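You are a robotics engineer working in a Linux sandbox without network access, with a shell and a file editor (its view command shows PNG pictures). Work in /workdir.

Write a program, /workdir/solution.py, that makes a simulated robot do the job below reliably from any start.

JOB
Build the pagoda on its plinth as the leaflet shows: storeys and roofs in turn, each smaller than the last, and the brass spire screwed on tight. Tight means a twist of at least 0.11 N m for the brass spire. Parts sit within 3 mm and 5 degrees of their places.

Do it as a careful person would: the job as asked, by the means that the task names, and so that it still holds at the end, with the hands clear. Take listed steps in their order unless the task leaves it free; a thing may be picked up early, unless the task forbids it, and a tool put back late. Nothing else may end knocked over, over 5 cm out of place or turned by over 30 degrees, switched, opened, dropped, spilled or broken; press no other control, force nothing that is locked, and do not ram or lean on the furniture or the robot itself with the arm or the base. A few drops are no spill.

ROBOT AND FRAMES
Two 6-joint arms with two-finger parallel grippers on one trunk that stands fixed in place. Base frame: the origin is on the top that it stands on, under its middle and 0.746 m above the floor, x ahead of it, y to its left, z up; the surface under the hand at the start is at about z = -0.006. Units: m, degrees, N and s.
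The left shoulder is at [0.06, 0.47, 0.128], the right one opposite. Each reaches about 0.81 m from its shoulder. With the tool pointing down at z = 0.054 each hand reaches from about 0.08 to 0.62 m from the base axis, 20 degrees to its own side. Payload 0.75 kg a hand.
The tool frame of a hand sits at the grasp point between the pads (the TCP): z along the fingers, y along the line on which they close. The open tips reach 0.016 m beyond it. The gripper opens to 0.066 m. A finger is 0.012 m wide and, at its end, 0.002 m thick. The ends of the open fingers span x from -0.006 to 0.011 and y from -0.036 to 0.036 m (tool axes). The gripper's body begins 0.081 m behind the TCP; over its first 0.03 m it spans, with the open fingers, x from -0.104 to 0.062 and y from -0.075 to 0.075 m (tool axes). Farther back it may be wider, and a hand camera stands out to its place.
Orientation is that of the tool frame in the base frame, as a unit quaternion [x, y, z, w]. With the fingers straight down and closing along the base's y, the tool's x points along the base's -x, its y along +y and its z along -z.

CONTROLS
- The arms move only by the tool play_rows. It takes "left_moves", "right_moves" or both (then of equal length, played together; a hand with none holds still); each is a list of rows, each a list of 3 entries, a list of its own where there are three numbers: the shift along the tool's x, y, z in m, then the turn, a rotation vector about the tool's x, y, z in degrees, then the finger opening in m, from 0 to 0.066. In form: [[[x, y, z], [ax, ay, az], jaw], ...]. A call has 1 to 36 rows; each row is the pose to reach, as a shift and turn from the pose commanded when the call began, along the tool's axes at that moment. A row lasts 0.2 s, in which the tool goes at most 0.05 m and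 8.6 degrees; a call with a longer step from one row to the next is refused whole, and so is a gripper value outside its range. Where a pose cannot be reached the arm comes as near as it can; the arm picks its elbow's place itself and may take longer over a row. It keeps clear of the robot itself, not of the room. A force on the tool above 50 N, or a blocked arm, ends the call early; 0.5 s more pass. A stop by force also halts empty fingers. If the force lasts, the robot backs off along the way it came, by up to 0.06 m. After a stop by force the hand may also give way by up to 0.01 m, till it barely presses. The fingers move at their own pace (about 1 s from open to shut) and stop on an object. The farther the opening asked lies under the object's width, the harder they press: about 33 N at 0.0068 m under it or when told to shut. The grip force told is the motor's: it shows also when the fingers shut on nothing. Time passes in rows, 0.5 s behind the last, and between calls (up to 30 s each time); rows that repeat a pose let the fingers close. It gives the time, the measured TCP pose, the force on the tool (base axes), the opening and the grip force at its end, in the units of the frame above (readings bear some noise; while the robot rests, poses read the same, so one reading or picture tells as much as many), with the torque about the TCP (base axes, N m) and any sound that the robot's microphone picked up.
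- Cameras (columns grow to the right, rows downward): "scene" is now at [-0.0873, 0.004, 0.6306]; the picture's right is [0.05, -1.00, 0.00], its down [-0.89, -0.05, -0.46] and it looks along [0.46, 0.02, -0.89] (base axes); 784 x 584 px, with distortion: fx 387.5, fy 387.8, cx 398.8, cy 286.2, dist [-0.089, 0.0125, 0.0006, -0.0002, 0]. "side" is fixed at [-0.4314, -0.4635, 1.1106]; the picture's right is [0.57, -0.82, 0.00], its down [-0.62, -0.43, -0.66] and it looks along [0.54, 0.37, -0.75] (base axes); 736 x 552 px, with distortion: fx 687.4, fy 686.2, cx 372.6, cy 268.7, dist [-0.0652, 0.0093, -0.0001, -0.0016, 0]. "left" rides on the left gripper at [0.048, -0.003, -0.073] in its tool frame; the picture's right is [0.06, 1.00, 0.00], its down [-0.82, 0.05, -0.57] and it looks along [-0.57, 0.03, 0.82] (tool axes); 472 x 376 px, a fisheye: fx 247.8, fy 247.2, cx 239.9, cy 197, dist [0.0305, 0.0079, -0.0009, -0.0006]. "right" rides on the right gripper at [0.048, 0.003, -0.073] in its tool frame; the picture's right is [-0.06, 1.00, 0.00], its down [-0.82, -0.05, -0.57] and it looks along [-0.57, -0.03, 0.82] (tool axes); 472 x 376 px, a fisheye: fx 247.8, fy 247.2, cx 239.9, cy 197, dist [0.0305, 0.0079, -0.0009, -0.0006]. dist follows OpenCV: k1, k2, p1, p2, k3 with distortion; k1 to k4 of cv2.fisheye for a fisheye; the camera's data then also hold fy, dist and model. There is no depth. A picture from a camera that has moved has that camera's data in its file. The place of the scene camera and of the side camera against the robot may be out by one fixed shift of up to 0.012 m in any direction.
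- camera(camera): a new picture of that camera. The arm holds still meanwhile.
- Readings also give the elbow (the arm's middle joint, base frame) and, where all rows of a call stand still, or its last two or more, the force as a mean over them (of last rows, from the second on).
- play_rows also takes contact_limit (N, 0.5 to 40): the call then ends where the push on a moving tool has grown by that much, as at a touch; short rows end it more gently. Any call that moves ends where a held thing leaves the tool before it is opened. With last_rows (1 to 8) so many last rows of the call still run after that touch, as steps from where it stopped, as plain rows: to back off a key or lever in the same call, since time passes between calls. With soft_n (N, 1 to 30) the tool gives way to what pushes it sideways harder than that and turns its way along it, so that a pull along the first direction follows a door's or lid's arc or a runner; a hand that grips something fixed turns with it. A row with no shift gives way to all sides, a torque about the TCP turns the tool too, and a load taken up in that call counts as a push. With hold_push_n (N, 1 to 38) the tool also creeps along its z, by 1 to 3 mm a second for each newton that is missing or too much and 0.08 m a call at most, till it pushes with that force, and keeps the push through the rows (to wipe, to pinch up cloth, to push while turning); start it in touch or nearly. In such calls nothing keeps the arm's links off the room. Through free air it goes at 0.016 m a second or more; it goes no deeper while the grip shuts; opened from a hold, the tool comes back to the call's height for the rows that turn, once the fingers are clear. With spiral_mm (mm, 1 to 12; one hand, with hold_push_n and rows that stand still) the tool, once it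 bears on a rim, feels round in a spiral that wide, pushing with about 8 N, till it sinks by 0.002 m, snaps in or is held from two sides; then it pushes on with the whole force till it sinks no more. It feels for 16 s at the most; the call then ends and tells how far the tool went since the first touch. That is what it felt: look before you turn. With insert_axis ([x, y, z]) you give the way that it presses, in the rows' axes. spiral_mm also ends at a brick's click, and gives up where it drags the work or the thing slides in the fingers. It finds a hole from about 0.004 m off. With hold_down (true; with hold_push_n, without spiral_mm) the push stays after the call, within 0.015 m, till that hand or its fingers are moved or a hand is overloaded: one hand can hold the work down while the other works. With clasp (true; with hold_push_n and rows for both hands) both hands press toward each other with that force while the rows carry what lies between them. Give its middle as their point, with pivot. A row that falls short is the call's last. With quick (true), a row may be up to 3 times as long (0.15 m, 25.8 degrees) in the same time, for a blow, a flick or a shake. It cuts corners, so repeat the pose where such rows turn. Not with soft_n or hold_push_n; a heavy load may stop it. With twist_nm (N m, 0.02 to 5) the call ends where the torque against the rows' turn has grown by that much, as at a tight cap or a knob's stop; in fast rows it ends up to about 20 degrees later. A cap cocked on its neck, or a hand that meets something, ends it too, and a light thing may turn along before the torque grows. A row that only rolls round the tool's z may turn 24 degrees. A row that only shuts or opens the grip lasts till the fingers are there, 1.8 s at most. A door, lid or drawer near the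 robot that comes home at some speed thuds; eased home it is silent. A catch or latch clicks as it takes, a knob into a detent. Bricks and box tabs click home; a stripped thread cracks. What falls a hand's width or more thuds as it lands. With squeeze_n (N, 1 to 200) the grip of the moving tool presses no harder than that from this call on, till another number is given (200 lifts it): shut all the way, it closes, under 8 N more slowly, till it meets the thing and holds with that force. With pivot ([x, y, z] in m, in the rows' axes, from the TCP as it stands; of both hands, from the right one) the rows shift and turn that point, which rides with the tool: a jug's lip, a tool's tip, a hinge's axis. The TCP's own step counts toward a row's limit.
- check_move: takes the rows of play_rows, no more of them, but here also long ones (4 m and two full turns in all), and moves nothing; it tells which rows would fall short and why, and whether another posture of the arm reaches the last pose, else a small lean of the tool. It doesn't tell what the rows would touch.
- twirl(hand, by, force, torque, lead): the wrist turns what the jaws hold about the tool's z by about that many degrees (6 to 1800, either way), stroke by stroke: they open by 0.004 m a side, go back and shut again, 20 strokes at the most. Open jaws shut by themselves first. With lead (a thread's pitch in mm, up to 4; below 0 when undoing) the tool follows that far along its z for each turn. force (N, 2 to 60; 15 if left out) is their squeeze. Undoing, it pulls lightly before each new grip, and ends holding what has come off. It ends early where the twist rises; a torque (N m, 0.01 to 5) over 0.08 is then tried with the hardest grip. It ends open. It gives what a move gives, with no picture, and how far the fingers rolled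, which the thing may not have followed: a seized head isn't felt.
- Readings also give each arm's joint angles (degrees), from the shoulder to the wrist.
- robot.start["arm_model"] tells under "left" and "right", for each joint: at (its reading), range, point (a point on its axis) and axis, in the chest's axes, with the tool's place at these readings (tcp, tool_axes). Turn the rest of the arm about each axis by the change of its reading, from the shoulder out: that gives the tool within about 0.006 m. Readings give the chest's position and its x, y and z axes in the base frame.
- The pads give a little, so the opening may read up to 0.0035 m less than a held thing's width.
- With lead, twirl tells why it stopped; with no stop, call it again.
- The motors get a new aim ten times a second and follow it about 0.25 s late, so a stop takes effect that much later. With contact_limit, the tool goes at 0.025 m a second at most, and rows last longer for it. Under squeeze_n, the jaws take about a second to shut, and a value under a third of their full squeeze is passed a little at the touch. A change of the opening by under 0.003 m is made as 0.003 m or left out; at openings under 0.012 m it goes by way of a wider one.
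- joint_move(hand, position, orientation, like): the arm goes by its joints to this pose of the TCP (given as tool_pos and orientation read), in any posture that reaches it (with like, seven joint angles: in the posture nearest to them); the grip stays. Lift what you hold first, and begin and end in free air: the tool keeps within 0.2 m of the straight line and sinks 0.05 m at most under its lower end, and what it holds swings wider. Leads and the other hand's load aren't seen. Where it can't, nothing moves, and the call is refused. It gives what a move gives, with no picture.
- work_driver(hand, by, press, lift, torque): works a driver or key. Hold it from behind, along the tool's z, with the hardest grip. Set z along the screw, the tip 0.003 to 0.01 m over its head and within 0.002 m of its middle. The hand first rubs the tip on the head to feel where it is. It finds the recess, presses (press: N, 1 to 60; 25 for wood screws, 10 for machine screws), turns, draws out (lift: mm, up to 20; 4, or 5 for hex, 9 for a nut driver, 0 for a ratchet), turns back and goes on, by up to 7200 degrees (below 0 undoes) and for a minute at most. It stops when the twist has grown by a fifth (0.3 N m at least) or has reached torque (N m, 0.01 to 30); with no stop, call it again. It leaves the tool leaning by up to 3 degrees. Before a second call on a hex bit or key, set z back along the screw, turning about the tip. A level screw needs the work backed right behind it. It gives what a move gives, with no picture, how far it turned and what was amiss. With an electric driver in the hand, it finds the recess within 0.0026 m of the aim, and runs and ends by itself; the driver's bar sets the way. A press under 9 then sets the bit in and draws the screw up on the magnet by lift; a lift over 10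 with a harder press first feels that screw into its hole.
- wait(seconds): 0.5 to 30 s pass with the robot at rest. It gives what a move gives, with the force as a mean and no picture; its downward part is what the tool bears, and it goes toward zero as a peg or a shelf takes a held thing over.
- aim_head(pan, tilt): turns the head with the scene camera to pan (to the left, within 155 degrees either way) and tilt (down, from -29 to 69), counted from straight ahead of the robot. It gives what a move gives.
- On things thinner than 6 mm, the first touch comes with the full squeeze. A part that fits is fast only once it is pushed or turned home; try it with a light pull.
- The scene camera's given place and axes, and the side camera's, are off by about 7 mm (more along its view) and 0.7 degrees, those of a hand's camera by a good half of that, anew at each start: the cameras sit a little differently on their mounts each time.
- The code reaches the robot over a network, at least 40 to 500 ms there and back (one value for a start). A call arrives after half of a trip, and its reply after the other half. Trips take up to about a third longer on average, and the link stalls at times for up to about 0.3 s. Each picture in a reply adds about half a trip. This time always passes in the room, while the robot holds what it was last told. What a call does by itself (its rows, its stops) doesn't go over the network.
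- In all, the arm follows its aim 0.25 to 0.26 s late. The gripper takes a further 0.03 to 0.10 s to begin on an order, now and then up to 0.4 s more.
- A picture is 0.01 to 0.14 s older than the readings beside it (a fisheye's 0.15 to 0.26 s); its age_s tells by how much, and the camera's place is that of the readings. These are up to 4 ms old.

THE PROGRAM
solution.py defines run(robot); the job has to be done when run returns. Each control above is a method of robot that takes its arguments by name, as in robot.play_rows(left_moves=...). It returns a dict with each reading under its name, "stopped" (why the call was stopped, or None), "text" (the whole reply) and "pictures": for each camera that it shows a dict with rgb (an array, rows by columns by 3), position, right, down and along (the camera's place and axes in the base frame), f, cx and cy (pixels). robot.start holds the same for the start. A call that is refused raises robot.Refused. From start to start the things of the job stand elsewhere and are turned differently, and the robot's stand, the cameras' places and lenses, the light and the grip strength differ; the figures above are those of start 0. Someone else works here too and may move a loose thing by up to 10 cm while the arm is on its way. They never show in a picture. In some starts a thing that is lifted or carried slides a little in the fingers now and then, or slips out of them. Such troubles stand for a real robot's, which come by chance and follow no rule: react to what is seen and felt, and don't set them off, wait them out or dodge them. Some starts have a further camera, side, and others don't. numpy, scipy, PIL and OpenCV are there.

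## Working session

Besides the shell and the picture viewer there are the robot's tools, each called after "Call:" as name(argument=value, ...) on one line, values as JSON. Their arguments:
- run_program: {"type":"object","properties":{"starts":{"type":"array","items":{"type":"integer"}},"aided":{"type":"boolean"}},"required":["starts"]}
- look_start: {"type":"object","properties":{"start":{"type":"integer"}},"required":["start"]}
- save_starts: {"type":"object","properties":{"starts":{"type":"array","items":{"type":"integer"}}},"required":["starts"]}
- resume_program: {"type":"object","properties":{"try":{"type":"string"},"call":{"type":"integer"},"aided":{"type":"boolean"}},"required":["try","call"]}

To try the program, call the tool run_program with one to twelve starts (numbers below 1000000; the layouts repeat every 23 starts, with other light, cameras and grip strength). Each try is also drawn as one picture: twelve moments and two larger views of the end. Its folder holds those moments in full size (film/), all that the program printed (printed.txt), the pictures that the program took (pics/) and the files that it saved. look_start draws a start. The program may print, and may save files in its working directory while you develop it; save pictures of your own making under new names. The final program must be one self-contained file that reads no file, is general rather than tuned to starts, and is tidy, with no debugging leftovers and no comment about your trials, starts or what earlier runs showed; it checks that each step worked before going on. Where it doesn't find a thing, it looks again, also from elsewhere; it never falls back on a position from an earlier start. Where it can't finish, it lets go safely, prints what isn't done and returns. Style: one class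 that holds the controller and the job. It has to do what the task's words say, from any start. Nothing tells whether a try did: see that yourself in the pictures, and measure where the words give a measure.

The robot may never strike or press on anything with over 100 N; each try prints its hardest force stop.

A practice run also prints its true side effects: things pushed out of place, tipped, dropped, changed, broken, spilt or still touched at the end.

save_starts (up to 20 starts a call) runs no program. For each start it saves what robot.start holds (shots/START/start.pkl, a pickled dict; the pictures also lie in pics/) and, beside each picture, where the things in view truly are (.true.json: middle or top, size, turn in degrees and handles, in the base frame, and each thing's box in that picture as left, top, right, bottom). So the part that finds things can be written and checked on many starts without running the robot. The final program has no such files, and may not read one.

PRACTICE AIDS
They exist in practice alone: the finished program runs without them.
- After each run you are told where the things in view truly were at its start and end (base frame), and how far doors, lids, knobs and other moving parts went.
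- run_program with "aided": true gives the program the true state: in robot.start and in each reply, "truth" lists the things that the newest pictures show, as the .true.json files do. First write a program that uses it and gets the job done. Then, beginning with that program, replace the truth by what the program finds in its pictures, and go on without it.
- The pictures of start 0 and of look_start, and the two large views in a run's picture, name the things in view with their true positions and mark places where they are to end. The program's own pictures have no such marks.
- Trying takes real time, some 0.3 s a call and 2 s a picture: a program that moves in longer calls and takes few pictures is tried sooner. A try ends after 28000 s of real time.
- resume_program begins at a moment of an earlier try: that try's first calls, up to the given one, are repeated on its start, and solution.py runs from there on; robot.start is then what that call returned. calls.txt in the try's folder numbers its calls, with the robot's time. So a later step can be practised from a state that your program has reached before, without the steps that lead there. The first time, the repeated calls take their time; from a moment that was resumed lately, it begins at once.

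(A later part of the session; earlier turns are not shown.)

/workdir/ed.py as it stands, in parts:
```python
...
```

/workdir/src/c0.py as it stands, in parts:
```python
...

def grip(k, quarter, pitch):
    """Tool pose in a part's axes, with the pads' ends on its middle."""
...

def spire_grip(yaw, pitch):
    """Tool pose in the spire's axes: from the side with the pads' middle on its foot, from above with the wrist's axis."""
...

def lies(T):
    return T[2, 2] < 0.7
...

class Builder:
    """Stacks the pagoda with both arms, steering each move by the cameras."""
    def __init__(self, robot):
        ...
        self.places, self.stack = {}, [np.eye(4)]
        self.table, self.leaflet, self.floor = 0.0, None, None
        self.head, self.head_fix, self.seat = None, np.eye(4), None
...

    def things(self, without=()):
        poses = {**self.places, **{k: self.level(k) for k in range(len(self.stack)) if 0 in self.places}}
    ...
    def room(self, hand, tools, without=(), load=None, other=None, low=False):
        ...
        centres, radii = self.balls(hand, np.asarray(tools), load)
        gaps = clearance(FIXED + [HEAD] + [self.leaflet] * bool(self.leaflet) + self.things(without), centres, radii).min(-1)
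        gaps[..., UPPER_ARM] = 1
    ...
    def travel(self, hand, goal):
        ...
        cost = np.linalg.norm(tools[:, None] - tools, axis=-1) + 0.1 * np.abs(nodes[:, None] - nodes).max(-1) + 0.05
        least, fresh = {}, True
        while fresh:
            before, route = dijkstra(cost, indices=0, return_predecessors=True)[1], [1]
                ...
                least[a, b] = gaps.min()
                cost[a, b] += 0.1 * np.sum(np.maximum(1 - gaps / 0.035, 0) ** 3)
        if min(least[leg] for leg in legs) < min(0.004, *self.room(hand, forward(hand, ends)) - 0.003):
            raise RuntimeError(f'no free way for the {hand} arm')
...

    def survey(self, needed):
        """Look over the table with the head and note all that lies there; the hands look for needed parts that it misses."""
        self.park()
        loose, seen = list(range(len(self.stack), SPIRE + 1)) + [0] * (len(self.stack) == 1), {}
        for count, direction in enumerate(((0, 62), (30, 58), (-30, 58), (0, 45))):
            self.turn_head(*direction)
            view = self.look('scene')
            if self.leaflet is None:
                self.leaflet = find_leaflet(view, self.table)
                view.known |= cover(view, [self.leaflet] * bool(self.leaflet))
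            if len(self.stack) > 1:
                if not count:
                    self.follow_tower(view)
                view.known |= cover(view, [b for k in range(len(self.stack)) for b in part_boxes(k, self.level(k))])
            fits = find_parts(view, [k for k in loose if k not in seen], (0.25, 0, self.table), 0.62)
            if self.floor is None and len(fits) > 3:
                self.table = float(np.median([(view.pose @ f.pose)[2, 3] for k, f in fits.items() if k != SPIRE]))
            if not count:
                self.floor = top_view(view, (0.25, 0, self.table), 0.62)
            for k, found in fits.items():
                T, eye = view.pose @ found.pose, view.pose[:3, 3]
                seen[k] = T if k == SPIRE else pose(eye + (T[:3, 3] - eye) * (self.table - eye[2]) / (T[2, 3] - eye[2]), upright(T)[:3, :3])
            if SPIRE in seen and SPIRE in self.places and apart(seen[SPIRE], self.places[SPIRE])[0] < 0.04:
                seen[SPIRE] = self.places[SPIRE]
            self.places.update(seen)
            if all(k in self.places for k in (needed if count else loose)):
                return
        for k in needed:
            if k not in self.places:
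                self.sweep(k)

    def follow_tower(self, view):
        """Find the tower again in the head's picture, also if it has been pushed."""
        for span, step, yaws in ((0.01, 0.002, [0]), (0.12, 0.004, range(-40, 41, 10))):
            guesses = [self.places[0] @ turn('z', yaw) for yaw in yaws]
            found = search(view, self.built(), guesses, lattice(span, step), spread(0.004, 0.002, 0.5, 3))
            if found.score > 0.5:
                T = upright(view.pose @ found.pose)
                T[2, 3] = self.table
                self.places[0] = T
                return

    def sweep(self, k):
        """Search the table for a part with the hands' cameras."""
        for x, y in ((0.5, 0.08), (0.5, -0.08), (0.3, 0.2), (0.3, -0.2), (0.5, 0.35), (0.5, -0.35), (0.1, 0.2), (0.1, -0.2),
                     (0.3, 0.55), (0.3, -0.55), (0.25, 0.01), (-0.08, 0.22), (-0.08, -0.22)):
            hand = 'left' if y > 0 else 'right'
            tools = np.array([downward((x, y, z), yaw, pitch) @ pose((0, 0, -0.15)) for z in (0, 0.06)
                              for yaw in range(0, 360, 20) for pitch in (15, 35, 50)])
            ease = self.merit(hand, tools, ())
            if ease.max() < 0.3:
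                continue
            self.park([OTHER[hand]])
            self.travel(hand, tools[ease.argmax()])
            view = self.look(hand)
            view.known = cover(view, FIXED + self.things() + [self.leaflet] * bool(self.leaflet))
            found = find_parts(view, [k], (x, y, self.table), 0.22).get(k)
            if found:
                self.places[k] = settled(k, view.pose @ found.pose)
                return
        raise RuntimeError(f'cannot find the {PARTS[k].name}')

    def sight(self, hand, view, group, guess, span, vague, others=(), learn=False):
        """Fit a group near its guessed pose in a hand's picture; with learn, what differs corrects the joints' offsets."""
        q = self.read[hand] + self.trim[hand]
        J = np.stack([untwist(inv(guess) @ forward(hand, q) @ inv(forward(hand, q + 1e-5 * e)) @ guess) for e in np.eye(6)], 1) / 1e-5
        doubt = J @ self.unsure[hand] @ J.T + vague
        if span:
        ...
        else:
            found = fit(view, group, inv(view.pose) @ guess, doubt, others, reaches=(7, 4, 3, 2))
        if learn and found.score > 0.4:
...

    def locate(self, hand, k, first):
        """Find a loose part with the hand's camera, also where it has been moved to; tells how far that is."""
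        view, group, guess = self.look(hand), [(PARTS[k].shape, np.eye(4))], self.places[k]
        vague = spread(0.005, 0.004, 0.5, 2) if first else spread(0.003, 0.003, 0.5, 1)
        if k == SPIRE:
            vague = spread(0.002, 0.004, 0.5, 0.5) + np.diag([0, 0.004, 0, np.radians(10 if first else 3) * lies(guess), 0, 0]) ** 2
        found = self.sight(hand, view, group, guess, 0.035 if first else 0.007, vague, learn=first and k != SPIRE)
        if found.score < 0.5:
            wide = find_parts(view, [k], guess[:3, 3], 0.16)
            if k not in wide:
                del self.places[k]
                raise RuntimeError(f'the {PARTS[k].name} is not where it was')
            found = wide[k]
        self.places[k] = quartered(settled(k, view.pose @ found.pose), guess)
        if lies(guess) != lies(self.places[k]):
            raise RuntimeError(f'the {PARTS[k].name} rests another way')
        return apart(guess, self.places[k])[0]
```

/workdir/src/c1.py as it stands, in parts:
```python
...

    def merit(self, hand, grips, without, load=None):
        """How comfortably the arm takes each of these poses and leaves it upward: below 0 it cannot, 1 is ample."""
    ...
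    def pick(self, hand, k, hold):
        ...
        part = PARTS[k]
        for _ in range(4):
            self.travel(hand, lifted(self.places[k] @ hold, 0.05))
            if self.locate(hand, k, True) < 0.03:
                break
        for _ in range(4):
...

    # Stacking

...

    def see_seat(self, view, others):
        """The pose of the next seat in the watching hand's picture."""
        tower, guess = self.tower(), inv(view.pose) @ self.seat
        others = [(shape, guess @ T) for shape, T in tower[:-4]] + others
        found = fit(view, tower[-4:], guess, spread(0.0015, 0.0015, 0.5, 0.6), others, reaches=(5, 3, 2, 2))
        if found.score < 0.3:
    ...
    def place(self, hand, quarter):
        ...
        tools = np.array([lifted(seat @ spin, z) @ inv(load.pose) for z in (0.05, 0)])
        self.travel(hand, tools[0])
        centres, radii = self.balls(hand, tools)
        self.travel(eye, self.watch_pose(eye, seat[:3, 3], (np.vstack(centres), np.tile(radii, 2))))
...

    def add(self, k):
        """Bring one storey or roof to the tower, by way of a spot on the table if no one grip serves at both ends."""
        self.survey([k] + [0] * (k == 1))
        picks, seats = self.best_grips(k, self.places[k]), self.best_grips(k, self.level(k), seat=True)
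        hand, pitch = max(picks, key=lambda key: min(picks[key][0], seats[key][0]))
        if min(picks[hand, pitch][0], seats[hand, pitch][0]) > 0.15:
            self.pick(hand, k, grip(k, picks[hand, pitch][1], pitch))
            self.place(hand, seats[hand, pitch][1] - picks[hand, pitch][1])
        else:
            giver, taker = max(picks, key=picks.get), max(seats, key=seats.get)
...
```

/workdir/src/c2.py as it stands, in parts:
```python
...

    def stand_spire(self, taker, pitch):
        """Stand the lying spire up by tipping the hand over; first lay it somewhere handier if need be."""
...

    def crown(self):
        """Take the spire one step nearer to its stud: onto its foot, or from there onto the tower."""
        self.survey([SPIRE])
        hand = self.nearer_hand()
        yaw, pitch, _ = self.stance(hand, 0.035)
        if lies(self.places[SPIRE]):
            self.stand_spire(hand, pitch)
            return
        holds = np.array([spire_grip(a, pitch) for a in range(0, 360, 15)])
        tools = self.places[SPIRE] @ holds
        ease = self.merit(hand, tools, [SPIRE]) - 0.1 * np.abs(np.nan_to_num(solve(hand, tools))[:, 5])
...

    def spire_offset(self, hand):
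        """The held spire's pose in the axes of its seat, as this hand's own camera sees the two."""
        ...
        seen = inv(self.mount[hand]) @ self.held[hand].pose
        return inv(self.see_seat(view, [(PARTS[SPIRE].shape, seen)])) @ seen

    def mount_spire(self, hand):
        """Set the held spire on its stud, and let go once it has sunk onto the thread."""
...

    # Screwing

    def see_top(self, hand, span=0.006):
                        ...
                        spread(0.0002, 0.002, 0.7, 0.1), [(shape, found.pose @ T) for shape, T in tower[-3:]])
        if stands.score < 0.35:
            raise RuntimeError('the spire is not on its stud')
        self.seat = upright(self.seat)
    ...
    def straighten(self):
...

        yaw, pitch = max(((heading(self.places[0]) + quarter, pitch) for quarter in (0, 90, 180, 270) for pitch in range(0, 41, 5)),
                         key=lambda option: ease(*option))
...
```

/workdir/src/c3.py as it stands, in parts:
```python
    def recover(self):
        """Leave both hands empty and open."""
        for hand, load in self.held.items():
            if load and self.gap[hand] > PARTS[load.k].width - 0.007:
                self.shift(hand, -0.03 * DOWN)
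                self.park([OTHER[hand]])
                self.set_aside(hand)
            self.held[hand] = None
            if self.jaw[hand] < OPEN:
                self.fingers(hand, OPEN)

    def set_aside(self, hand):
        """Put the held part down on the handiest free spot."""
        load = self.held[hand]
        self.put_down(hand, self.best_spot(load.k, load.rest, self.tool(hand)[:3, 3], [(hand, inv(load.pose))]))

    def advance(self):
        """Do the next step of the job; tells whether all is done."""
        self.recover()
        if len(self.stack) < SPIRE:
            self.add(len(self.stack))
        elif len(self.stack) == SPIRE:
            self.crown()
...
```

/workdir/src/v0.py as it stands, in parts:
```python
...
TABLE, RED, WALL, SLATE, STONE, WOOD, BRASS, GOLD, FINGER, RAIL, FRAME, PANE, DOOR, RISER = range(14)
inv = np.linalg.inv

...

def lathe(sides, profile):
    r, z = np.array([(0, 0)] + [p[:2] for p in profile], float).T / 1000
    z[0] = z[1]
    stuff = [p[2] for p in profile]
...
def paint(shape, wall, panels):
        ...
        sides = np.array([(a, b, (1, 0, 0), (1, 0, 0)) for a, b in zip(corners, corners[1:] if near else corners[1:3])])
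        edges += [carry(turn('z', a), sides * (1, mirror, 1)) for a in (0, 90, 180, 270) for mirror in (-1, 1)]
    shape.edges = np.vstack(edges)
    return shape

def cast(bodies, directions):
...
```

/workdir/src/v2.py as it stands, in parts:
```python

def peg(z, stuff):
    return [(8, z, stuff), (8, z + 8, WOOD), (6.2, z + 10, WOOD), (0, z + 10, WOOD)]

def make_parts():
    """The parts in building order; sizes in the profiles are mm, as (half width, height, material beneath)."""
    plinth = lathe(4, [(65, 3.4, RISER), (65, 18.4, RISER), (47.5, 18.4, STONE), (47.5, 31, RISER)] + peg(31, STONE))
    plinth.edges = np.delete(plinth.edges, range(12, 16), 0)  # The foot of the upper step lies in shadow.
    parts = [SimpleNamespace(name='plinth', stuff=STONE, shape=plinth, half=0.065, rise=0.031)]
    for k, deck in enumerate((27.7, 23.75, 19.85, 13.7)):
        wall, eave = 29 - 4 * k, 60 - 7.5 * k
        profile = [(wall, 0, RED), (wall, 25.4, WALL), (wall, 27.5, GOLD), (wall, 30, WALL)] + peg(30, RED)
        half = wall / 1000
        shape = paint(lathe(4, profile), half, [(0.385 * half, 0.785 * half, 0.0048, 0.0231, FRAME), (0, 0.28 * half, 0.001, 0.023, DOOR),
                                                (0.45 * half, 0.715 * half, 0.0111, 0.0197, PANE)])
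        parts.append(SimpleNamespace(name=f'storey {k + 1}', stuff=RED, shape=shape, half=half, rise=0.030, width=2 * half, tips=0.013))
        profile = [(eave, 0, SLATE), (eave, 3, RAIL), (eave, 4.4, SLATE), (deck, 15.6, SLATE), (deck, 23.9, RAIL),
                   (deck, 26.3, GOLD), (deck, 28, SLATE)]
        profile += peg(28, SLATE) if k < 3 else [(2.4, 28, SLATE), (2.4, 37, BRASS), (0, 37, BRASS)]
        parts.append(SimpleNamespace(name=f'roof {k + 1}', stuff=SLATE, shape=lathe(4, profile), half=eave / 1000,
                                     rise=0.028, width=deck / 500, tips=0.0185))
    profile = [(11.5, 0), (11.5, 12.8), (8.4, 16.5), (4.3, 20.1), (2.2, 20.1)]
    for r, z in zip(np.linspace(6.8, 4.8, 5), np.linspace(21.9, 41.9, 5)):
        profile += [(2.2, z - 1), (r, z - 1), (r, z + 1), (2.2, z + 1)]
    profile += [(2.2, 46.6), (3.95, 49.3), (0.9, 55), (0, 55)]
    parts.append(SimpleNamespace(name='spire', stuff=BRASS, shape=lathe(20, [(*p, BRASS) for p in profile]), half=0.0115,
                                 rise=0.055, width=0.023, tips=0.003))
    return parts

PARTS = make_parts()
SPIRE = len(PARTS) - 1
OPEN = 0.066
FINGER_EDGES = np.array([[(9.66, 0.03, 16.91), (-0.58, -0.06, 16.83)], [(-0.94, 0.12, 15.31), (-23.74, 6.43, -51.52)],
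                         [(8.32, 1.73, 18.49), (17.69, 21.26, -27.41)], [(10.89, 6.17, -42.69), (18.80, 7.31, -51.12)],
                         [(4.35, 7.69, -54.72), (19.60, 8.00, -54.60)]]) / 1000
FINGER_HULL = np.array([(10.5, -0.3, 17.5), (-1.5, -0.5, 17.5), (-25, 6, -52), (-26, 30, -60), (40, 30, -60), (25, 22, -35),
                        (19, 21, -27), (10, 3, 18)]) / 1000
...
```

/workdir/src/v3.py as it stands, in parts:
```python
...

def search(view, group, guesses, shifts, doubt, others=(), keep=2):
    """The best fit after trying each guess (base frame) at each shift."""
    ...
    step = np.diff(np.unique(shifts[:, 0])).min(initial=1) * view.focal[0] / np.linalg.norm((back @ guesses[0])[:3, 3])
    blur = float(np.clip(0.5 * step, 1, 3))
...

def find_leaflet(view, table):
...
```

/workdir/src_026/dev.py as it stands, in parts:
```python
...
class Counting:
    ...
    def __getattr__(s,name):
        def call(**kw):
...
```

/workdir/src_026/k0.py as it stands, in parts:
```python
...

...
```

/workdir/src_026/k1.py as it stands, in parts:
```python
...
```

```bash
cd /workdir && rm -rf src_026 && cp -r src src_027 && python3 - <<'E'
from ed import *
# parts
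between('v2',"def peg(","PARTS = make_parts()",'''def peg(z, stuff):
    return [(8, z, stuff), (8, z + 8, WOOD), (6.2, z + 10, WOOD), (0, z + 10, WOOD)]

def make_plinth():
    shape = lathe(4, [(65, 3.4, RISER), (65, 18.4, RISER), (47.5, 18.4, STONE), (47.5, 31, RISER)] + peg(31, STONE))
    shape.edges = np.delete(shape.edges, range(12, 16), 0)  # The foot of the upper step lies in shadow.
    return SimpleNamespace(name='plinth', stuff=STONE, shape=shape, half=0.065, rise=0.031)

def make_storey(number, wall):
    half = wall / 1000
    shape = lathe(4, [(wall, 0, RED), (wall, 25.4, WALL), (wall, 27.5, GOLD), (wall, 30, WALL)] + peg(30, RED))
    paint(shape, half, [(0.385 * half, 0.785 * half, 0.0048, 0.0231, FRAME), (0, 0.28 * half, 0.001, 0.023, DOOR),
                        (0.45 * half, 0.715 * half, 0.0111, 0.0197, PANE)])
    return SimpleNamespace(name=f'storey {number}', stuff=RED, shape=shape, half=half, rise=0.030, width=2 * half, tips=0.013,
                           yaws=QUARTERS, pitches=FROM_ABOVE + [*range(48, 181, 12), *range(-168, -35, 12)], faces=(0, 90, 180))

def make_roof(number, eave, deck):
    profile = [(eave, 0, SLATE), (eave, 3, RAIL), (eave, 4.4, SLATE), (deck, 15.6, SLATE), (deck, 23.9, RAIL),
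               (deck, 26.3, GOLD), (deck, 28, SLATE)]
    profile += peg(28, SLATE) if number < 4 else [(2.4, 28, SLATE), (2.4, 37, BRASS), (0, 37, BRASS)]
    return SimpleNamespace(name=f'roof {number}', stuff=SLATE, shape=lathe(4, profile), half=eave / 1000, rise=0.028,
                           width=deck / 500, tips=0.0185, yaws=QUARTERS, pitches=FROM_ABOVE, faces=(0,))

def make_spire():
    profile = [(11.5, 0), (11.5, 12.8), (8.4, 16.5), (4.3, 20.1), (2.2, 20.1)]
    for r, z in zip(np.linspace(6.8, 4.8, 5), np.linspace(21.9, 41.9, 5)):
        profile += [(2.2, z - 1), (r, z - 1), (r, z + 1), (2.2, z + 1)]
    profile += [(2.2, 46.6), (3.95, 49.3), (0.9, 55), (0, 55)]
    pitches = [*range(0, 31, 5)] + [sign * pitch for sign in (1, -1) for pitch in (68, 73, 78, 90, 102, 114, 126, 138)]
    return SimpleNamespace(name='spire', stuff=BRASS, shape=lathe(20, [(*p, BRASS) for p in profile]), half=0.0115, rise=0.055,
                           width=0.023, yaws=range(0, 360, 12), pitches=pitches, faces=(0, 102))

# The parts in building order. A grip on one is given by a yaw and a pitch in its axes, a face by its tilt from upright.
FROM_ABOVE = [-20, -10, 0, 10, 20, 30, 36]
''')
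sub('v2',"PARTS = make_parts()","""PARTS = [make_plinth(), make_storey(1, 29), make_roof(1, 60, 27.7), make_storey(2, 25), make_roof(2, 52.5, 23.75),
         make_storey(3, 21), make_roof(3, 45, 19.85), make_storey(4, 17), make_roof(4, 37.5, 13.7), make_spire()]""")
sub('v0',"inv = np.linalg.inv","QUARTERS = (0, 90, 180, 270)\ninv = np.linalg.inv")
sub('v0',"for a in (0, 90, 180, 270) for mirror","for a in QUARTERS for mirror")
sub('v0',"    shape.edges = np.vstack(edges)\n    return shape\n","    shape.edges = np.vstack(edges)\n")
sub('v0',"def lathe(sides, profile):\n",'def lathe(sides, profile):\n    """Edges and convex slices of a body with this many sides; its profile is (half width, height, material beneath) in mm."""\n')
sub('k0',"for a in (0, 90, 180, 270))","for a in QUARTERS)")
sub('c2',"for quarter in (0, 90, 180, 270) for pitch","for quarter in QUARTERS for pitch")
sub('v3',"def find_leaflet(",'''def find_tumbled(view, k, middle, others):
    """The best fit of a storey or roof that may lie on any face, or lean on something, round about middle."""
    turns = [(a, tilt, b) for tilt in (12, 30) for a in range(0, 360, 45) for b in range(0, 90, 13)]
    turns += [(a, tilt, 0) for tilt in (65, 90, 115, 156) for a in range(0, 360, 12)] + [(a, 180, 0) for a in range(0, 90, 13)]
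    guesses = [pose(middle) @ turn('z', a) @ turn('y', tilt) @ turn('z', b) @ pose((0, 0, -0.015)) for a, tilt, b in turns]
    shifts = lattice(0.028, 0.004, (-0.018, 0, 0.018) if view.fisheye else (0,)) @ facing(middle - view.pose[:3, 3]).T
    return search(view, [(PARTS[k].shape, np.eye(4))], guesses, shifts, spread(0.01, 0.01, 8, 8), others, 12, 3 if view.fisheye else 1.6)

def find_leaflet(''')
sub('v3',"others=(), keep=2):","others=(), keep=2, blur=None):")
sub('v3',"blur = float(np.clip(0.5 * step, 1, 3))","blur = blur or float(np.clip(0.5 * step, 1, 3))")
sub('k1',"FIXED += [box(pose((0.06, y, 0.07)) @ turn('z', a), 0.066, 0.028, 0.08) for y in (-0.47, 0.47) for a in (0, 45, 90, 135)]","FIXED += [box(pose((0.06, y, 0.07)), 0.072, 0.072, 0.08) for y in (-0.47, 0.47)]")
sub('k1',"    return lattice(PARTS[k].half - 0.003, (PARTS[k].half - 0.003) / 2, (0.008,))","    return np.vstack([lattice(PARTS[k].half - 0.003, (PARTS[k].half - 0.003) / 2, (0.008,)), (0, 0, 0.032)])")

between('c0',"def grip(k","def spire_grip",'''def grip(k, yaw, pitch):
    """Tool pose in a part's axes, with the pads' ends on its middle."""
    if k == SPIRE:
        return spire_grip(yaw, pitch)
    depth = PARTS[k].tips + 0.005 * min(abs(np.sin(np.radians(pitch))), 0.6)
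    return downward((0, 0, depth + 0.005), yaw, pitch) @ pose((0, 0, 0.005 / max(np.cos(np.radians(pitch)), 0.8))) @ inv(TIPS)

''')
between('c0',"def lies(T)","class Builder",'''def opening(k):
    return min(OPEN, PARTS[k].width + 0.018)

def way_out(k, T, tool):
    """The shift that takes the fingers from a grip on the part at T to just over it."""
    up = unit(tool[:3, 1] * (DOWN @ tool[:3, 1]) - DOWN)
    corners = carry(T, lattice(PARTS[k].width / 2, PARTS[k].width, (0, PARTS[k].rise)))
    return up * (0.02 if k == SPIRE else ((corners - (tool @ TIPS)[:3, 3]) @ up).max() + 0.006)

def lies(T):
    return T[2, 2] < 0.7

def leaning(T):
    """The rotation vector that lays a square part flat on its nearest face."""
    axis = T[:3, np.abs(T[2, :3]).argmax()]
    return unit(np.cross(DOWN, axis * np.sign(axis[2]))) * np.arccos(min(abs(axis[2]), 1))

def settled(k, T, limit=8):
    """The nearest pose in which a part rests on a level top, unless it leans by more degrees than limit."""
    if k == SPIRE:
        resting = turn('z', np.degrees(np.arctan2(T[1, 2], T[0, 2]))) @ LYING if lies(T) else upright(T)
    else:
        resting = twist(np.r_[0, 0, 0, leaning(T)]) @ T if np.linalg.norm(leaning(T)) < np.radians(limit) else T
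    return pose(carry(T, (0, 0, 0.009)) - 0.009 * resting[:3, 2], resting[:3, :3])

def setting(grasp, face):
    """The pose on a spot from which a gripped part settles on this face; None if the hand cannot tip that far."""
    face = np.copysign(face, grasp.pitch)
    lean = grasp.pitch - face - np.clip(grasp.pitch - face, -40, 53)
    if abs(lean) > (10 if face else 25):
        return None
    T = turn('y', face + lean) @ turn('z', -grasp.yaw)
    return lifted(T, -carry(T, PARTS[grasp.k].shape.edges[:, 0])[:, 2].min())

''')
sub('c0',"        self.table, self.leaflet, self.floor =","        self.fallen, self.missed, self.shunned = {}, [], []\n        self.table, self.leaflet, self.floor =")
between('c0',"    def things(self","        gaps = clearance(FIXED",'''    def poses(self, without=()):
        poses = {**self.places, **{k: self.level(k) for k in range(len(self.stack)) if 0 in self.places}}
        return {k: T for k, T in poses.items() if k not in without}

    def things(self, without=()):
        return [b for k, T in self.poses(without).items() for b in part_boxes(k, T)]

    def balls(self, hand, tools=None, gap=OPEN):
        tools, load = self.tool(hand) if tools is None else tools, self.held[hand]
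        centres, radii = arm_balls(hand, tools, PARTS[load.k].width if load else gap)
        if load:
            points = carry(load.pose, part_balls(load.k)) @ np.swapaxes(tools[..., :3, :3], -1, -2) + tools[..., None, :3, 3]
            centres, radii = np.concatenate([centres, points], -2), np.r_[radii, [0.008] * points.shape[-2]]
        return centres, radii

    def room(self, hand, tools, without=(), gap=OPEN, other=None, low=False):
        """The least distance of the arm and its load from anything, at each tool pose; low leaves out fingers over the table."""
        centres, radii = self.balls(hand, np.asarray(tools), gap)
''')
sub('c0',"        least, fresh = {}, True\n","        least, fresh, limit = {}, True, min(0.004, *self.room(hand, forward(hand, ends)) - 0.003)\n")
sub('c0',"np.maximum(1 - gaps / 0.035, 0) ** 3)","np.maximum(1 - gaps / 0.035, 0) ** 3) + 5 * (gaps.min() < limit)")
sub('c0',"< min(0.004, *self.room(hand, forward(hand, ends)) - 0.003):","< limit:")

between('c0',"    def survey(self","    def follow_tower",'''    def survey(self, needed):
        """Look over the table with the head and note all that lies there; needed parts that it misses are searched for."""
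        self.park()
        loose, seen, views = list(range(len(self.stack), SPIRE + 1)) + [0] * (len(self.stack) == 1), {}, []
        for direction in ((0, 62), (30, 58), (-30, 58), (0, 45)):
            self.turn_head(*direction)
            view = self.look('scene')
            if self.leaflet is None:
                self.leaflet = find_leaflet(view, self.table)
                view.known |= cover(view, [self.leaflet] * bool(self.leaflet))
            if len(self.stack) > 1:
                if not views:
                    self.follow_tower(view)
                view.known |= cover(view, self.things(loose))
            fits = find_parts(view, [k for k in loose if k not in seen], (0.25, 0, self.table), 0.62)
            if self.floor is None and len(fits) > 3:
                self.table = float(np.median([(view.pose @ f.pose)[2, 3] for k, f in fits.items() if k != SPIRE]))
            if not views:
                self.floor = top_view(view, (0.25, 0, self.table), 0.62)
            for k, found in fits.items():
                T, eye = view.pose @ found.pose, view.pose[:3, 3]
                if k != SPIRE:
                    T = pose(eye + (T[:3, 3] - eye) * (self.table - eye[2]) / (T[2, 3] - eye[2]), upright(T)[:3, :3])
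                elif k in self.places and apart(T, self.places[k])[0] < 0.04:
                    T = self.places[k]
                if not any(k == j and apart(T, vain)[0] < 0.012 for j, vain in self.missed):
                    seen[k] = T
            self.places.update(seen)
            if all(k in self.places for k in (needed if views else loose)):
                return
            views.append(view)
        for k in needed:
            if k not in self.places and not any(self.find_fallen(view, k, (0.25, 0), 0.62) for view in views):
                self.sweep(k)

    def neighbours(self, view, k, place):
        """The other parts round a place, as bodies in a camera's frame."""
        return [(PARTS[j].shape, inv(view.pose) @ T) for j, T in self.poses([k]).items() if np.linalg.norm(T[:2, 3] - place[:2]) < 0.14]

    def find_fallen(self, view, k, centre, span):
        """Look for a storey or roof that has tumbled, on the table or on the tower; tells whether it is there."""
        if not 0 < k < SPIRE:
            return False
        view.known |= cover(view, self.things([k]))
        places = [T[:3, 3] - 0.022 * DOWN for T in spots(view, PARTS[k].stuff, np.r_[centre, self.table], span, 4)]
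        if 0 in self.places:
            places.append(self.level(len(self.stack))[:3, 3] - 0.022 * DOWN)
        fits = [find_tumbled(view, k, place, self.neighbours(view, k, place)) for place in places]
        fits = [found for found in fits if found.score > 0.5 and found.support > 50]
        if fits:
            self.places[k] = self.fallen[k] = settled(k, view.pose @ max(fits, key=lambda found: found.score).pose)
        return bool(fits)

''')
between('c0',"    def sweep(self","    def sight(",'''    def sweep(self, k):
        """Search the table for a part with the hands' cameras, from where it was last on."""
        self.missed = []
        last = self.fallen.get(k, pose((0.5, 0, 0)))[:2, 3]
        centres = [(x, side * y) for side in (1, -1) for x, y in ((0.5, 0.08), (0.3, 0.2), (0.5, 0.35), (0.1, 0.2), (0.3, 0.55), (-0.08, 0.22))]
        for x, y in sorted(centres + [(0.25, 0), last], key=lambda centre: np.linalg.norm(centre - last)):
            hand = 'left' if y > 0 else 'right'
            tools = np.array([downward((x, y, z), yaw, pitch) @ pose((0, 0, -0.15)) for z in (0, 0.06)
                              for yaw in range(0, 360, 20) for pitch in (15, 35, 50)])
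            ease = np.minimum(slack(hand, tools) / 12, self.room(hand, tools, other=NOTHING) / 0.03)
            if ease.max() < 0.5:
                continue
            self.park([OTHER[hand]])
            self.travel(hand, tools[ease.argmax()])
            view = self.look(hand)
            view.known = cover(view, FIXED + self.things() + [self.leaflet] * bool(self.leaflet))
            found = find_parts(view, [k], (x, y, self.table), 0.22).get(k)
            if found:
                self.places[k] = settled(k, view.pose @ found.pose)
            if found or self.find_fallen(view, k, (x, y), 0.22):
                self.park()
                return
        raise RuntimeError(f'cannot find the {PARTS[k].name}')

''')
between('c0',"    def locate(self",None,'''    def locate(self, hand, k, first):
        """Find a loose part with the hand's camera, also where it has been moved to; tells how far that is."""
        view, group, guess = self.look(hand), [(PARTS[k].shape, np.eye(4))], self.places[k]
        fallen = k in self.fallen and k != SPIRE
        others = self.neighbours(view, k, guess[:3, 3]) if fallen else []
        if k == SPIRE:
            vague = spread(0.002, 0.004, 0.5, 0.5) + np.diag([0, 0.004, 0, np.radians(10 if first else 3) * lies(guess), 0, 0]) ** 2
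        else:
            vague = spread(0.005, 0.004, 0.5 + 3 * fallen, 2) if first else spread(0.003, 0.003, 0.5 + fallen, 1)
        fits = [self.sight(hand, view, group, guess, 0.035 if first else 0.007, vague, others, first and not fallen and k != SPIRE)]
        if fits[0].score < 0.5:
            fits += find_parts(view, [k], np.r_[guess[:2, 3], self.table], 0.16).values()
        if first and k != SPIRE and (fallen or fits[-1].score < 0.45):
            fits.append(find_tumbled(view, k, carry(guess, (0, 0, 0.015)), others))
        found = max(fits, key=lambda found: found.score)
        if found.score < 0.45:
            self.missed.append((k, self.places.pop(k)))
            self.fallen[k] = guess
            raise RuntimeError(f'the {PARTS[k].name} is not where it was')
        self.places[k] = quartered(settled(k, view.pose @ found.pose), guess)
        if np.linalg.norm((guess - self.places[k])[2, :3]) > 0.3:
            self.fallen[k] = guess
            raise RuntimeError(f'the {PARTS[k].name} rests another way')
        return apart(guess, self.places[k])[0]
''')
sub('c0',"""                if k != SPIRE:
                    T = pose(eye""","""                if k in self.places and (k == SPIRE or k in self.fallen) and apart(T, self.places[k])[0] < 0.04:
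                    T = self.places[k]
                elif k != SPIRE:
                    T = pose(eye""")
sub('c0',"""                elif k in self.places and apart(T, self.places[k])[0] < 0.04:
                    T = self.places[k]
""","")

between('c1',"    def merit(self","    # Stacking",'''    def merit(self, hand, grips, k, without=()):
        """How comfortably the arm takes each of these grips on a part and leaves upward: below 0 it cannot, 1 is ample."""
        grips = np.asarray(grips)
        ease = np.min([slack(hand, lifted(grips, rise), self.trim[hand]) for rise in (-0.005, 0.05)], 0) / 12
        ease = np.minimum(ease, 1.5 - 2.6 * np.abs(grips[..., 2, 1]))
        able = ease > 0
        if able.any():
            ease[able] = np.minimum(ease[able], 0.15 + self.room(hand, grips[able], [k, *without], opening(k), NOTHING, True) / 0.03)
        return np.minimum(ease, 1 + 0.02 * ease)

    def grasps(self, k, T, pitches, without=()):
        """For each hand and pitch, the best grip on the part at T; those that went wrong before count less."""
        best = {}
        for hand in SHOULDERS:
            for pitch in pitches:
                holds = np.array([grip(k, yaw, pitch) for yaw in PARTS[k].yaws])
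                tools = T @ holds
                q = np.nan_to_num(solve(hand, tools))
                taste = 1 - 0.03 * np.abs(q[:, 5] + q[:, 3]) - 0.17 * np.abs(np.arccos(np.clip(-tools[:, 2, 2], -1, 1)) - 0.26) - 0.06 * (pitch < 0)
                for side, tool in self.shunned:
                    taste *= [0.4 if side == hand and np.all(np.less(apart(tool, near), (0.03, 15))) else 1 for near in tools]
                ease = self.merit(hand, tools, k, without)
                ease = np.where(ease > 0, ease * taste, ease)
                at = ease.argmax()
                best[hand, pitch] = SimpleNamespace(k=k, hand=hand, yaw=PARTS[k].yaws[at], pitch=pitch, hold=holds[at], ease=ease[at])
        return best

    def fetch(self, k, takers):
        """Pick a part up with the best of the takers, which rate (hand, pitch), and tell that grip.

        If none of them serves, the part is only moved to a handier spot or face."""
        picks = self.grasps(k, self.places[k], PARTS[k].pitches)
        enough = min(0.3, 0.7 * max(takers.values()))
        if enough <= 0:
            raise RuntimeError(f'no hand can set the {PARTS[k].name}')
        takers = {key: ease for key, ease in takers.items() if ease > enough}
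        grasp = picks[max(takers, key=lambda key: min(picks[key].ease, takers[key]))]
        if grasp.ease < 0.3 and self.rehandle(picks, list(takers), 1.5 * max(grasp.ease, 0)):
            return None
        if grasp.ease <= 0:
            raise RuntimeError(f'no hand can take the {PARTS[k].name}')
        self.pick(grasp)
        return grasp

    def rehandle(self, picks, takers, least):
        """Put a part upright where a taker can have it, or else on a face from which that can be done; tells whether it could."""
        k = next(iter(picks.values())).k
        for enough in (max(least, 0.35), least):
            heirs = takers
            for face in PARTS[k].faces:
                able = [grasp for grasp in picks.values() if setting(grasp, face) is not None]
                able.sort(key=lambda grasp: 0.005 * abs(abs(grasp.pitch) - face) - min(grasp.ease, 0.7))
                for grasp in [grasp for grasp in able if grasp.ease > enough][:5]:
                    spot = self.best_spot(grasp, face, self.places[k][:3, 3], heirs)
                    if spot is not None:
                        self.pick(grasp)
                        self.put_down(grasp.hand, spot)
                        return True
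                heirs = [(grasp.hand, grasp.pitch) for grasp in able]
        return False

    def pick(self, grasp):
        """Take a loose part with this grip."""
        hand, k, part = grasp.hand, grasp.k, PARTS[grasp.k]
        self.shunned.append((hand, self.places[k] @ grasp.hold))
        near = False
        for _ in range(8):
            goal = self.places[k] @ grasp.hold
            over = way_out(k, self.places[k], goal)
            if self.merit(hand, [goal], k)[0] < min(0.1, grasp.ease - 0.2):
                raise RuntimeError(f'the {part.name} needs another grip')
            if not near:
                self.travel(hand, pose(over - 0.03 * DOWN) @ goal)
                near = self.locate(hand, k, True) < 0.03
                continue
            self.approach(hand, pose(over) @ goal, within=0.0012)
            if self.locate(hand, k, False) > 0.02:
                raise RuntimeError(f'the {part.name} has been moved')
            miss = (inv(pose(over) @ self.places[k] @ grasp.hold @ TIPS) @ self.tool(hand) @ TIPS)[:3, 3]
            if abs(miss[1]) < 0.0015 + 0.1 * (opening(k) - part.width) and np.linalg.norm(miss) < 0.004:
                break
        else:
            raise RuntimeError(f'cannot settle over the {part.name}')
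        self.fingers(hand, opening(k))
        drop = (self.tool(hand) - self.places[k] @ grasp.hold)[:3, 3] @ unit(over)
        if self.shift(hand, -drop * unit(over)) < drop - 0.005 - 0.01 * abs(goal[2, 1]):
            self.shift(hand, 1.5 * over)
            raise RuntimeError(f'the fingers met the {part.name}')
        self.fingers(hand, 0)
        if not -0.006 < self.gap[hand] - part.width < 0.002:
            self.release(hand)
            raise RuntimeError(f'missed the {part.name}')
        self.shunned.pop()
        self.fallen.pop(k, None)
        self.held[hand], grasp.pose = grasp, inv(self.tool(hand)) @ self.places.pop(k)
        self.shift(hand, -0.03 * DOWN)
        self.check_hold(hand)

    def holds(self, hand):
        return bool(self.held[hand]) and self.gap[hand] > PARTS[self.held[hand].k].width - 0.007

    def check_hold(self, hand):
        """Make sure that the part is still between the fingers, and measure how it sits there."""
        load = self.held[hand]
        if not self.holds(hand):
            raise RuntimeError(f'the {PARTS[load.k].name} slipped out')
        view, group = self.look(hand), [(PARTS[load.k].shape, np.eye(4))]
        guesses = [self.tool(hand) @ TIPS @ turn('y', a) @ inv(TIPS) @ load.pose for a in range(-15, 16, 5)]
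        found = search(view, group, guesses, lattice(0.008, 0.002, (-0.008, -0.004, 0, 0.004)), spread(0.003, 0.003, 2, 2), keep=3)
        if found.score > 0.4:
            load.pose = self.mount[hand] @ found.pose
        return view

    def release(self, hand):
        load, self.held[hand] = self.held[hand], None
        if load:
            self.places[load.k] = settled(load.k, self.tool(hand) @ load.pose, 45)
        self.fingers(hand, OPEN)
        self.shift(hand, -0.035 * DOWN)

    def lower(self, hand, most, step=0.003):
        """Go down in short steps until the load is borne and a nudge sinks it no farther."""
        level = self.tool(hand)[2, 3]
        for _ in np.arange(0, most, step):
            self.shift(hand, step * DOWN)
            level -= step
            if self.tool(hand)[2, 3] > level + 0.003:
                aim, stuck = self.aim[hand], self.tool(hand)[2, 3]
                self.play(hand, [aim + bearing(hand, aim, 5), aim], rest=2)
                if self.tool(hand)[2, 3] > stuck - 0.0015:
                    return

    def put_down(self, hand, spot):
        load = self.held[hand]
        self.travel(hand, lifted(spot, 0.035) @ inv(load.pose))
        self.check_hold(hand)
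        self.approach(hand, lifted(spot, 0.008) @ inv(load.pose), within=0.003)
        self.lower(hand, 0.024)
        self.release(hand)

    def free_spots(self, radius, without):
        """Places on the bare table with this much room round them."""
        top = self.floor
        bare = top.seen & (top.grey < 0.5) & (np.abs(top.red) < 0.3) & (top.light > -0.3)
        bare = cv2.morphologyEx(bare.astype(np.uint8), cv2.MORPH_CLOSE, disc(0.005))
        wide = cv2.distanceTransform(bare, cv2.DIST_L2, 5) * CELL > radius
        places = top.places[::10, ::10][wide[::10, ::10]]
        return places[clearance(self.things(without), places + (0, 0, 0.01), np.full(len(places), radius)).min(-1) > 0]

    def best_spot(self, grasp, face, near, heirs=()):
        """A pose on the free table in which to let a part go onto this face, handy also for one of the heirs (hand, pitch)."""
        k, rest, best = grasp.k, setting(grasp, face), (0.4 if heirs else 0.1, None)
        turns = np.array([turn('z', a) for a in range(0, 360, 30)])
        later = {hand: [settled(k, rest, 45) @ grip(k, yaw, pitch) for side, pitch in heirs if side == hand for yaw in PARTS[k].yaws]
                 for hand in dict(heirs)}
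        for place in sorted(self.free_spots(1.42 * max(PARTS[k].half, 0.028) + 0.02, [k]), key=lambda place: np.linalg.norm(place - near)):
            spots = pose(place) @ turns
            ease = self.merit(grasp.hand, spots @ rest @ grasp.hold, k)
            if later and ease.max() > best[0]:
                ease = np.minimum(ease, np.max([self.merit(hand, spots[:, None] @ later[hand], k).max(1) for hand in later], 0))
            if ease.max() > best[0]:
                best = (ease.max(), spots[ease.argmax()] @ rest)
            if best[0] > 0.8:
                break
        return best[1]

''')
sub('c1','''    def see_seat(self, view, others):
        """The pose of the next seat in the watching hand's picture."""''','''    def see_seat(self, view, others, doubt=spread(0.0015, 0.0001, 0.03, 0.6)):
        """The pose of the next seat in a hand's picture; before a resting camera it can only have slid."""''')
sub('c1',"guess, spread(0.0015, 0.0015, 0.5, 0.6), others","guess, doubt, others")
sub('c2',"self.see_seat(view, [(PARTS[SPIRE].shape, seen)]))","self.see_seat(view, [(PARTS[SPIRE].shape, seen)], spread(0.0015, 0.0015, 0.5, 0.6)))")
sub('c1',"        self.travel(hand, tools[0])\n","        self.shunned.append((hand, tools[1]))\n        self.travel(hand, tools[0])\n")
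sub('c1',"""        for _ in range(4):
            self.check_hold(hand)
            height = self.align(hand, spin)
""","""        toward = unit((inv(self.seat) @ view.pose)[:3, 3] * (1, 1, 0))
        for nudge in (0, 0.0015, -0.0015, 0):
            self.check_hold(hand)
            height = self.align(hand, pose(nudge * toward) @ spin)
""")
sub('c1',"        del self.places[k]\n","        del self.places[k], self.shunned[-1]\n")
between('c1',"    def add(self",None,'''    def add(self, k):
        """Take one storey or roof to the tower, or a step nearer to it."""
        self.survey([0, k])
        seats = self.grasps(k, self.level(k), FROM_ABOVE, range(k))
        grasp = self.fetch(k, {key: seat.ease for key, seat in seats.items()})
        if grasp:
            self.place(grasp.hand, seats[grasp.hand, grasp.pitch].yaw - grasp.yaw)

''')
between('c2',"    def stand_spire","    def spire_offset",'''    def crown(self):
        """Take the spire to its stud, or a step nearer to it: it has to stand before it can be held from above."""
        self.survey([SPIRE])
        hand = self.nearer_hand()
        yaw, pitch, _ = self.stance(hand, 0.035)
        if self.fetch(SPIRE, {(hand, pitch): 1}):
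            self.travel(hand, pose(self.level(SPIRE)[:3, 3] - 0.028 * DOWN) @ spire_grip(yaw, pitch))
            self.mount_spire(hand)

''')
between('c2',"    def mount_spire","    # Screwing",'''    def caught(self, hand, height):
        """Whether the spire at this height has sunk onto the thread; in doubt a light pull tells, as the roof comes along."""
        if 0.0067 < height < 0.0088:
            start = self.tool(hand)[2, 3]
            for _ in range(6):
                if self.tool(hand)[2, 3] < start + 0.003:
                    self.shift(hand, -0.002 * DOWN)
            if self.spire_offset(hand)[2, 3] < height + 0.0015:
                self.lower(hand, 0.012, 0.0025)
                return True
        return height <= 0.0067

    def mount_spire(self, hand):
        """Set the held spire on its stud, and let go once the thread has caught it."""
        load = self.held[hand]
        self.find_seat(hand, self.check_hold(hand), [(PARTS[SPIRE].shape, inv(self.mount[hand]) @ load.pose)])
        for attempt in range(24):
            offset = self.spire_offset(hand)
            aside, height, lean = np.linalg.norm(offset[:2, 3]), offset[2, 3], np.cross(offset[:3, 2], (0, 0, 1))
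            if attempt and 0.0105 < height < 0.016 and aside < min(0.0005 + 0.0001 * attempt, 0.0012) and np.linalg.norm(lean) < 0.04:
                self.lower(hand, height, 0.0025)
            elif height > 0.0088 or aside > 0.002:
                hover = twist(np.r_[0, 0, 0.013, lean]) @ pose(axes=offset[:3, :3])
                self.approach(hand, self.tool(hand) @ load.pose @ inv(offset) @ hover @ inv(load.pose), load.pose[:3, 3], 0.0007)
            elif self.caught(hand, height):
                self.held[hand] = None
                self.stack.append(self.stack[-1] @ pose((0, 0, PARTS[SPIRE - 1].rise)))
                self.fingers(hand, OPEN)
                return
        raise RuntimeError('the spire does not go onto its stud')

''')
sub('c2',"""        if stands.score < 0.35:
            raise""","""        if stands.score < 0.25:
            self.fallen[SPIRE], self.stack, self.tight = self.seat, self.stack[:SPIRE], False
            raise""")
between('c3',"    def recover","    def advance",'''    def recover(self):
        """Leave both hands empty and open."""
        for hand, load in self.held.items():
            if self.holds(hand):
                self.set_aside(hand)
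            elif load:
                self.fallen[load.k], self.held[hand] = self.tool(hand), None
            if self.jaw[hand] < OPEN:
                self.fingers(hand, OPEN)

    def set_aside(self, hand):
        """Put the held part down on the handiest free spot."""
        load = self.held[hand]
        self.reset(hand)
        self.park([OTHER[hand]])
        for face in PARTS[load.k].faces:
            spot = None if setting(load, face) is None else self.best_spot(load, face, self.tool(hand)[:3, 3])
            if spot is not None:
                return self.put_down(hand, spot)
        raise RuntimeError(f'no spot on the table suits the {PARTS[load.k].name}')

''')
# dev
sub('dev',"def say(*a): print(DEV.calls,*a,flush=True)","""import builtins
def say(*a):
    with open('log.txt','a') as f: builtins.print(DEV.calls,*a,file=f)
def print(*a,**k): say(*a);builtins.print(DEV.calls,' '.join(map(str,a))[:110],flush=True)""")
sub('dev',"if r['stopped'] or 'sound' in r: print('   !',DEV.calls,","if r['stopped'] or 'sound' in r: say('   !',")
between('dev',"wrap('pick'","wrap('put_down'","wrap('pick',before=lambda s,g:say('pick',g.hand,g.k,g.yaw,g.pitch,'%.2f'%g.ease,np.degrees(solve(g.hand,s.places[g.k]@g.hold)).round(),'at',s.places[g.k][:3,3],s.places[g.k][2,:3],'t',DEV.t))\nwrap('find_fallen',lambda s,r,v,k,*a:say('fallen',k,r,' '.join('%.2f'%m[1] for m in v.marks[-5:])))\nwrap('caught',lambda s,r,*a:say('caught',r))\n")
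E
grep -n "see_seat" src/c*.py | head; cat > mock.py <<'E'
from lib import *
import traceback
class Mock(Builder):
    def __init__(s,n,rng=None,mode=''):
        d=startof(n);th=truth(n);Builder.__init__(s,SimpleNamespace(start=d,Refused=KeyError));s.out='';s.rng=rng;s.mode=mode;s.done=set()
        s.table=th[NAMES[1]]['foot_top_z'][0]
        if NAMES[9] not in th: th[NAMES[9]]=dict(name='spire',centre=[.608,-.154,0],yaw=117,tilt=102)
        s.places={k:settled(k,truepose(th[NAMES[k]])) for k in range(10)}
        v=make_view(d['pictures']['scene']);s.leaflet=find_leaflet(v,s.table);v.known=cover(v,FIXED+[s.leaflet]*bool(s.leaflet))
        m=cover(v,[box(b.pose,*(b.half+.03)) for b in s.things()])
        for h in SHOULDERS:
            c,r=arm_balls(h,toolof(d,h));m|=cover(v,(),c,r+.02);s.mount[h]=inv(toolof(d,h))@make_view(d['pictures'][h]).pose
            s.read[h]=s.aim[h]=solve(h,PARK[h]);s.trim[h]=np.radians(rng.normal(0,[1,.5,.5,2.5,1.5,2.5])) if mode else np.zeros(6)
        v.smooth[m]=np.median(v.smooth[200:400,250:550].reshape(-1,3),0);s.floor=top_view(v,(.25,0,s.table),.62)
    def survey(s,needed):
        s.park();k=needed[-1]
        if s.mode and k not in s.done:
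            s.done.add(k);P=s.free_spots(1.1*PARTS[k].half+.01,[k]);P=P[np.linalg.norm(P-s.places[k][:3,3],axis=1)<.1]
            if len(P):
                tilt=102 if k==9 else s.rng.choice([25,90,156,180] if k%2 else [0,15,25]) if s.mode=='tumble' else 0
                R=turn('z',s.rng.uniform(0,360))@turn('y',tilt);s.places[k]=pose(P[s.rng.integers(len(P))])@lifted(R,-carry(R,PARTS[k].shape.edges[:,0])[:,2].min())
                if tilt and k<9: s.out+=' (%d)'%tilt
    def follow(s,h,path,**o):
        if not np.isfinite(path).all(): raise RuntimeError('nan')
        s.aim[h]=np.clip(path[-1],*STOPS);s.read[h]=s.aim[h]+droop(h,s.aim[h]);s.gap[h]=s.jaw[h] or PARTS[min(9,len(s.stack))].width
    def reset(s,h): s.shift(h,-.02*DOWN)
    def approach(s,h,goal,*a,**k):
        q=s.joints(h,goal);s.follow(h,[q-droop(h,q)])
    def shift(s,h,step): s.approach(h,pose(step)@s.tool(h));return np.linalg.norm(step)
    def locate(s,*a): return 0
    def check_hold(s,h): pass
    def lower(s,h,most,*a): s.shift(h,.008*DOWN)
    def pick(s,g): s.out+=' %d%s%d'%(g.k,g.hand[0],g.pitch)+('/%.1f'%g.ease if g.ease<.5 else '');Builder.pick(s,g)
    def look(s,c): return SimpleNamespace(pose=I4)
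    def find_seat(s,eye,*a):
        h=OTHER[eye];k=s.held[h].k;s.approach(h,s.shunned.pop()[1]);s.release(h);del s.places[k];s.stack.append(s.stack[-1]@pose((0,0,PARTS[k-1].rise)));raise StopIteration
    def mount_spire(s,h): s.held[h]=None;s.shift(h,.022*DOWN);s.stack.append(s.stack[-1]@pose((0,0,.028)));s.fingers(h,OPEN);s.park()
if __name__=='__main__':
  mode=sys.argv[2] if len(sys.argv)>2 else ''
  for n in eval(sys.argv[1]):
    t=time.time();b=Mock(n%23,np.random.default_rng(n),mode);bad=0
    for i in range(30):
        try: b.advance()
        except StopIteration: pass
        except RuntimeError as e:
            k=len(b.stack);b.out+=' [%s %s]'%(e,b.places[k][:2,3] if k in b.places else '');bad+=1
        if len(b.stack)>9 or bad>1: break
    print(n,'OK' if len(b.stack)>9 else 'FAIL',b.out,'%.0fs'%(time.time()-t),flush=True)
E
(python3 mock.py 'range(0,23,2)' > /tmp/a.txt 2>&1 &  python3 mock.py 'range(1,23,2)' > /tmp/b.txt 2>&1; wait); cat /tmp/a.txt /tmp/b.txt | sort -n
```

```text
src/c1.py:203:    def see_seat(self, view, others, doubt=spread(0.0015, 0.0001, 0.03, 0.6)):
src/c1.py:232:        return inv(self.see_seat(view, [(shape, seen @ T) for shape, T in group])) @ seen
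src/c1.py:272:        distance, angle = apart(self.see_seat(view, [(PARTS[k].shape, seen)]), seen)
src/c2.py:34:        return inv(self.see_seat(view, [(PARTS[SPIRE].shape, seen)], spread(0.0015, 0.0015, 0.5, 0.6))) @ seen
0 OK  1r10 2l10 3l10 4r10 5r10 6l10 7l20 8r10 9r73 9r5 3s
1 FAIL  1r10 2l0 2r36 3r20 4r10 5r10 6r10 7r-20 [no pose to watch from ] 7r-10 [no pose to watch from ] 2s
2 OK  1r10 2l10 3l-10 4l20 5r10 6r0 7l30 8r-20 9r78 9r0 2s
3 OK  1l20 2l20 3l20 4r10 5r10 6r20 7l30 8r10 9r68 9r0 4s
4 OK  1r36 2l10 3l10 4l10 5r0 5l36 6l10 7l10 8l30 9l78 9l0 3s
5 OK  1r10 2l10 3l10 4r10 5r20 6l10 7l-20 8r30 9r68/0.4 9l5 3s
6 OK  1l36 2l10 3l10 4l10 5r0 5l36 6l10 7l10 8r0 8l36 9r78 9l0 3s
7 OK  1r36 2l10 3l10 4l20 5l36 6l20 7l20 8r0 8l36 9r-102 9r68 9l0 4s
8 OK  1l20 2l10 3l10 4l20 5r0 5l36 6l10 7l10 8r0 8l36 9r68 9l0 4s
9 OK  1l10 2l10 3l0 4r20 5r20 6l10 7r30 8r36/0.5 9r68 9l0 3s
10 OK  1r10 2l10 3l10 4r10 5r10 6l10 7r10 8r20 9r68 9r10 3s
11 OK  1l20 2l10 3l10 4l10 5l36 6l10 7l-10 8r0 8l36 9r68 9l0 3s
12 OK  1r10 2l10 3l10 4r10 5r10 6l10 7l10 8r20 9r73 9r5 3s
13 OK  1r10 2l20 3l10 4r10 5r10 6l10 7l10 8r30 9r68 9l5 4s
14 OK  1r10 2l10 3l-20 4r20 5r10 6l10 7l20 8r20 9r68 9r20 4s
15 OK  1r10 2l10 3l0 4r10 5r10 6l20 7l20 8r30 9r68 9l25 4s
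16 OK  1r10 2l10 3l20 4r10 5r10 6l20 7r30 8r10 9r102 9r68 9r0 4s
17 OK  1r10 2l20 3l20 4r10 5r0 6l36 7r20 8r20 9l68 9r15 3s
18 OK  1r10 2l10 3l10 4r10 5l20 6l20 7l10 8r30 9r68 9l10 4s
19 OK  1r10 2l10 3l10 4r20 5r20 6l20 7l-10 8r36 9r68 9l0 4s
20 OK  1r10 2l10 3l10 4r10 5r10 6l10 7l-10 8l20 9r68 9l10 3s
21 OK  1r10 2l30 3l36 4l36 5r-10 6l0 6r36 7r30 8r36 9r102/0.4 9r73 9r25 3s
22 OK  1l30 2l30 3l30 4r10 5r10 6l0 6r36 7l0 7r36 8r20 9l68 9r30 3s
```

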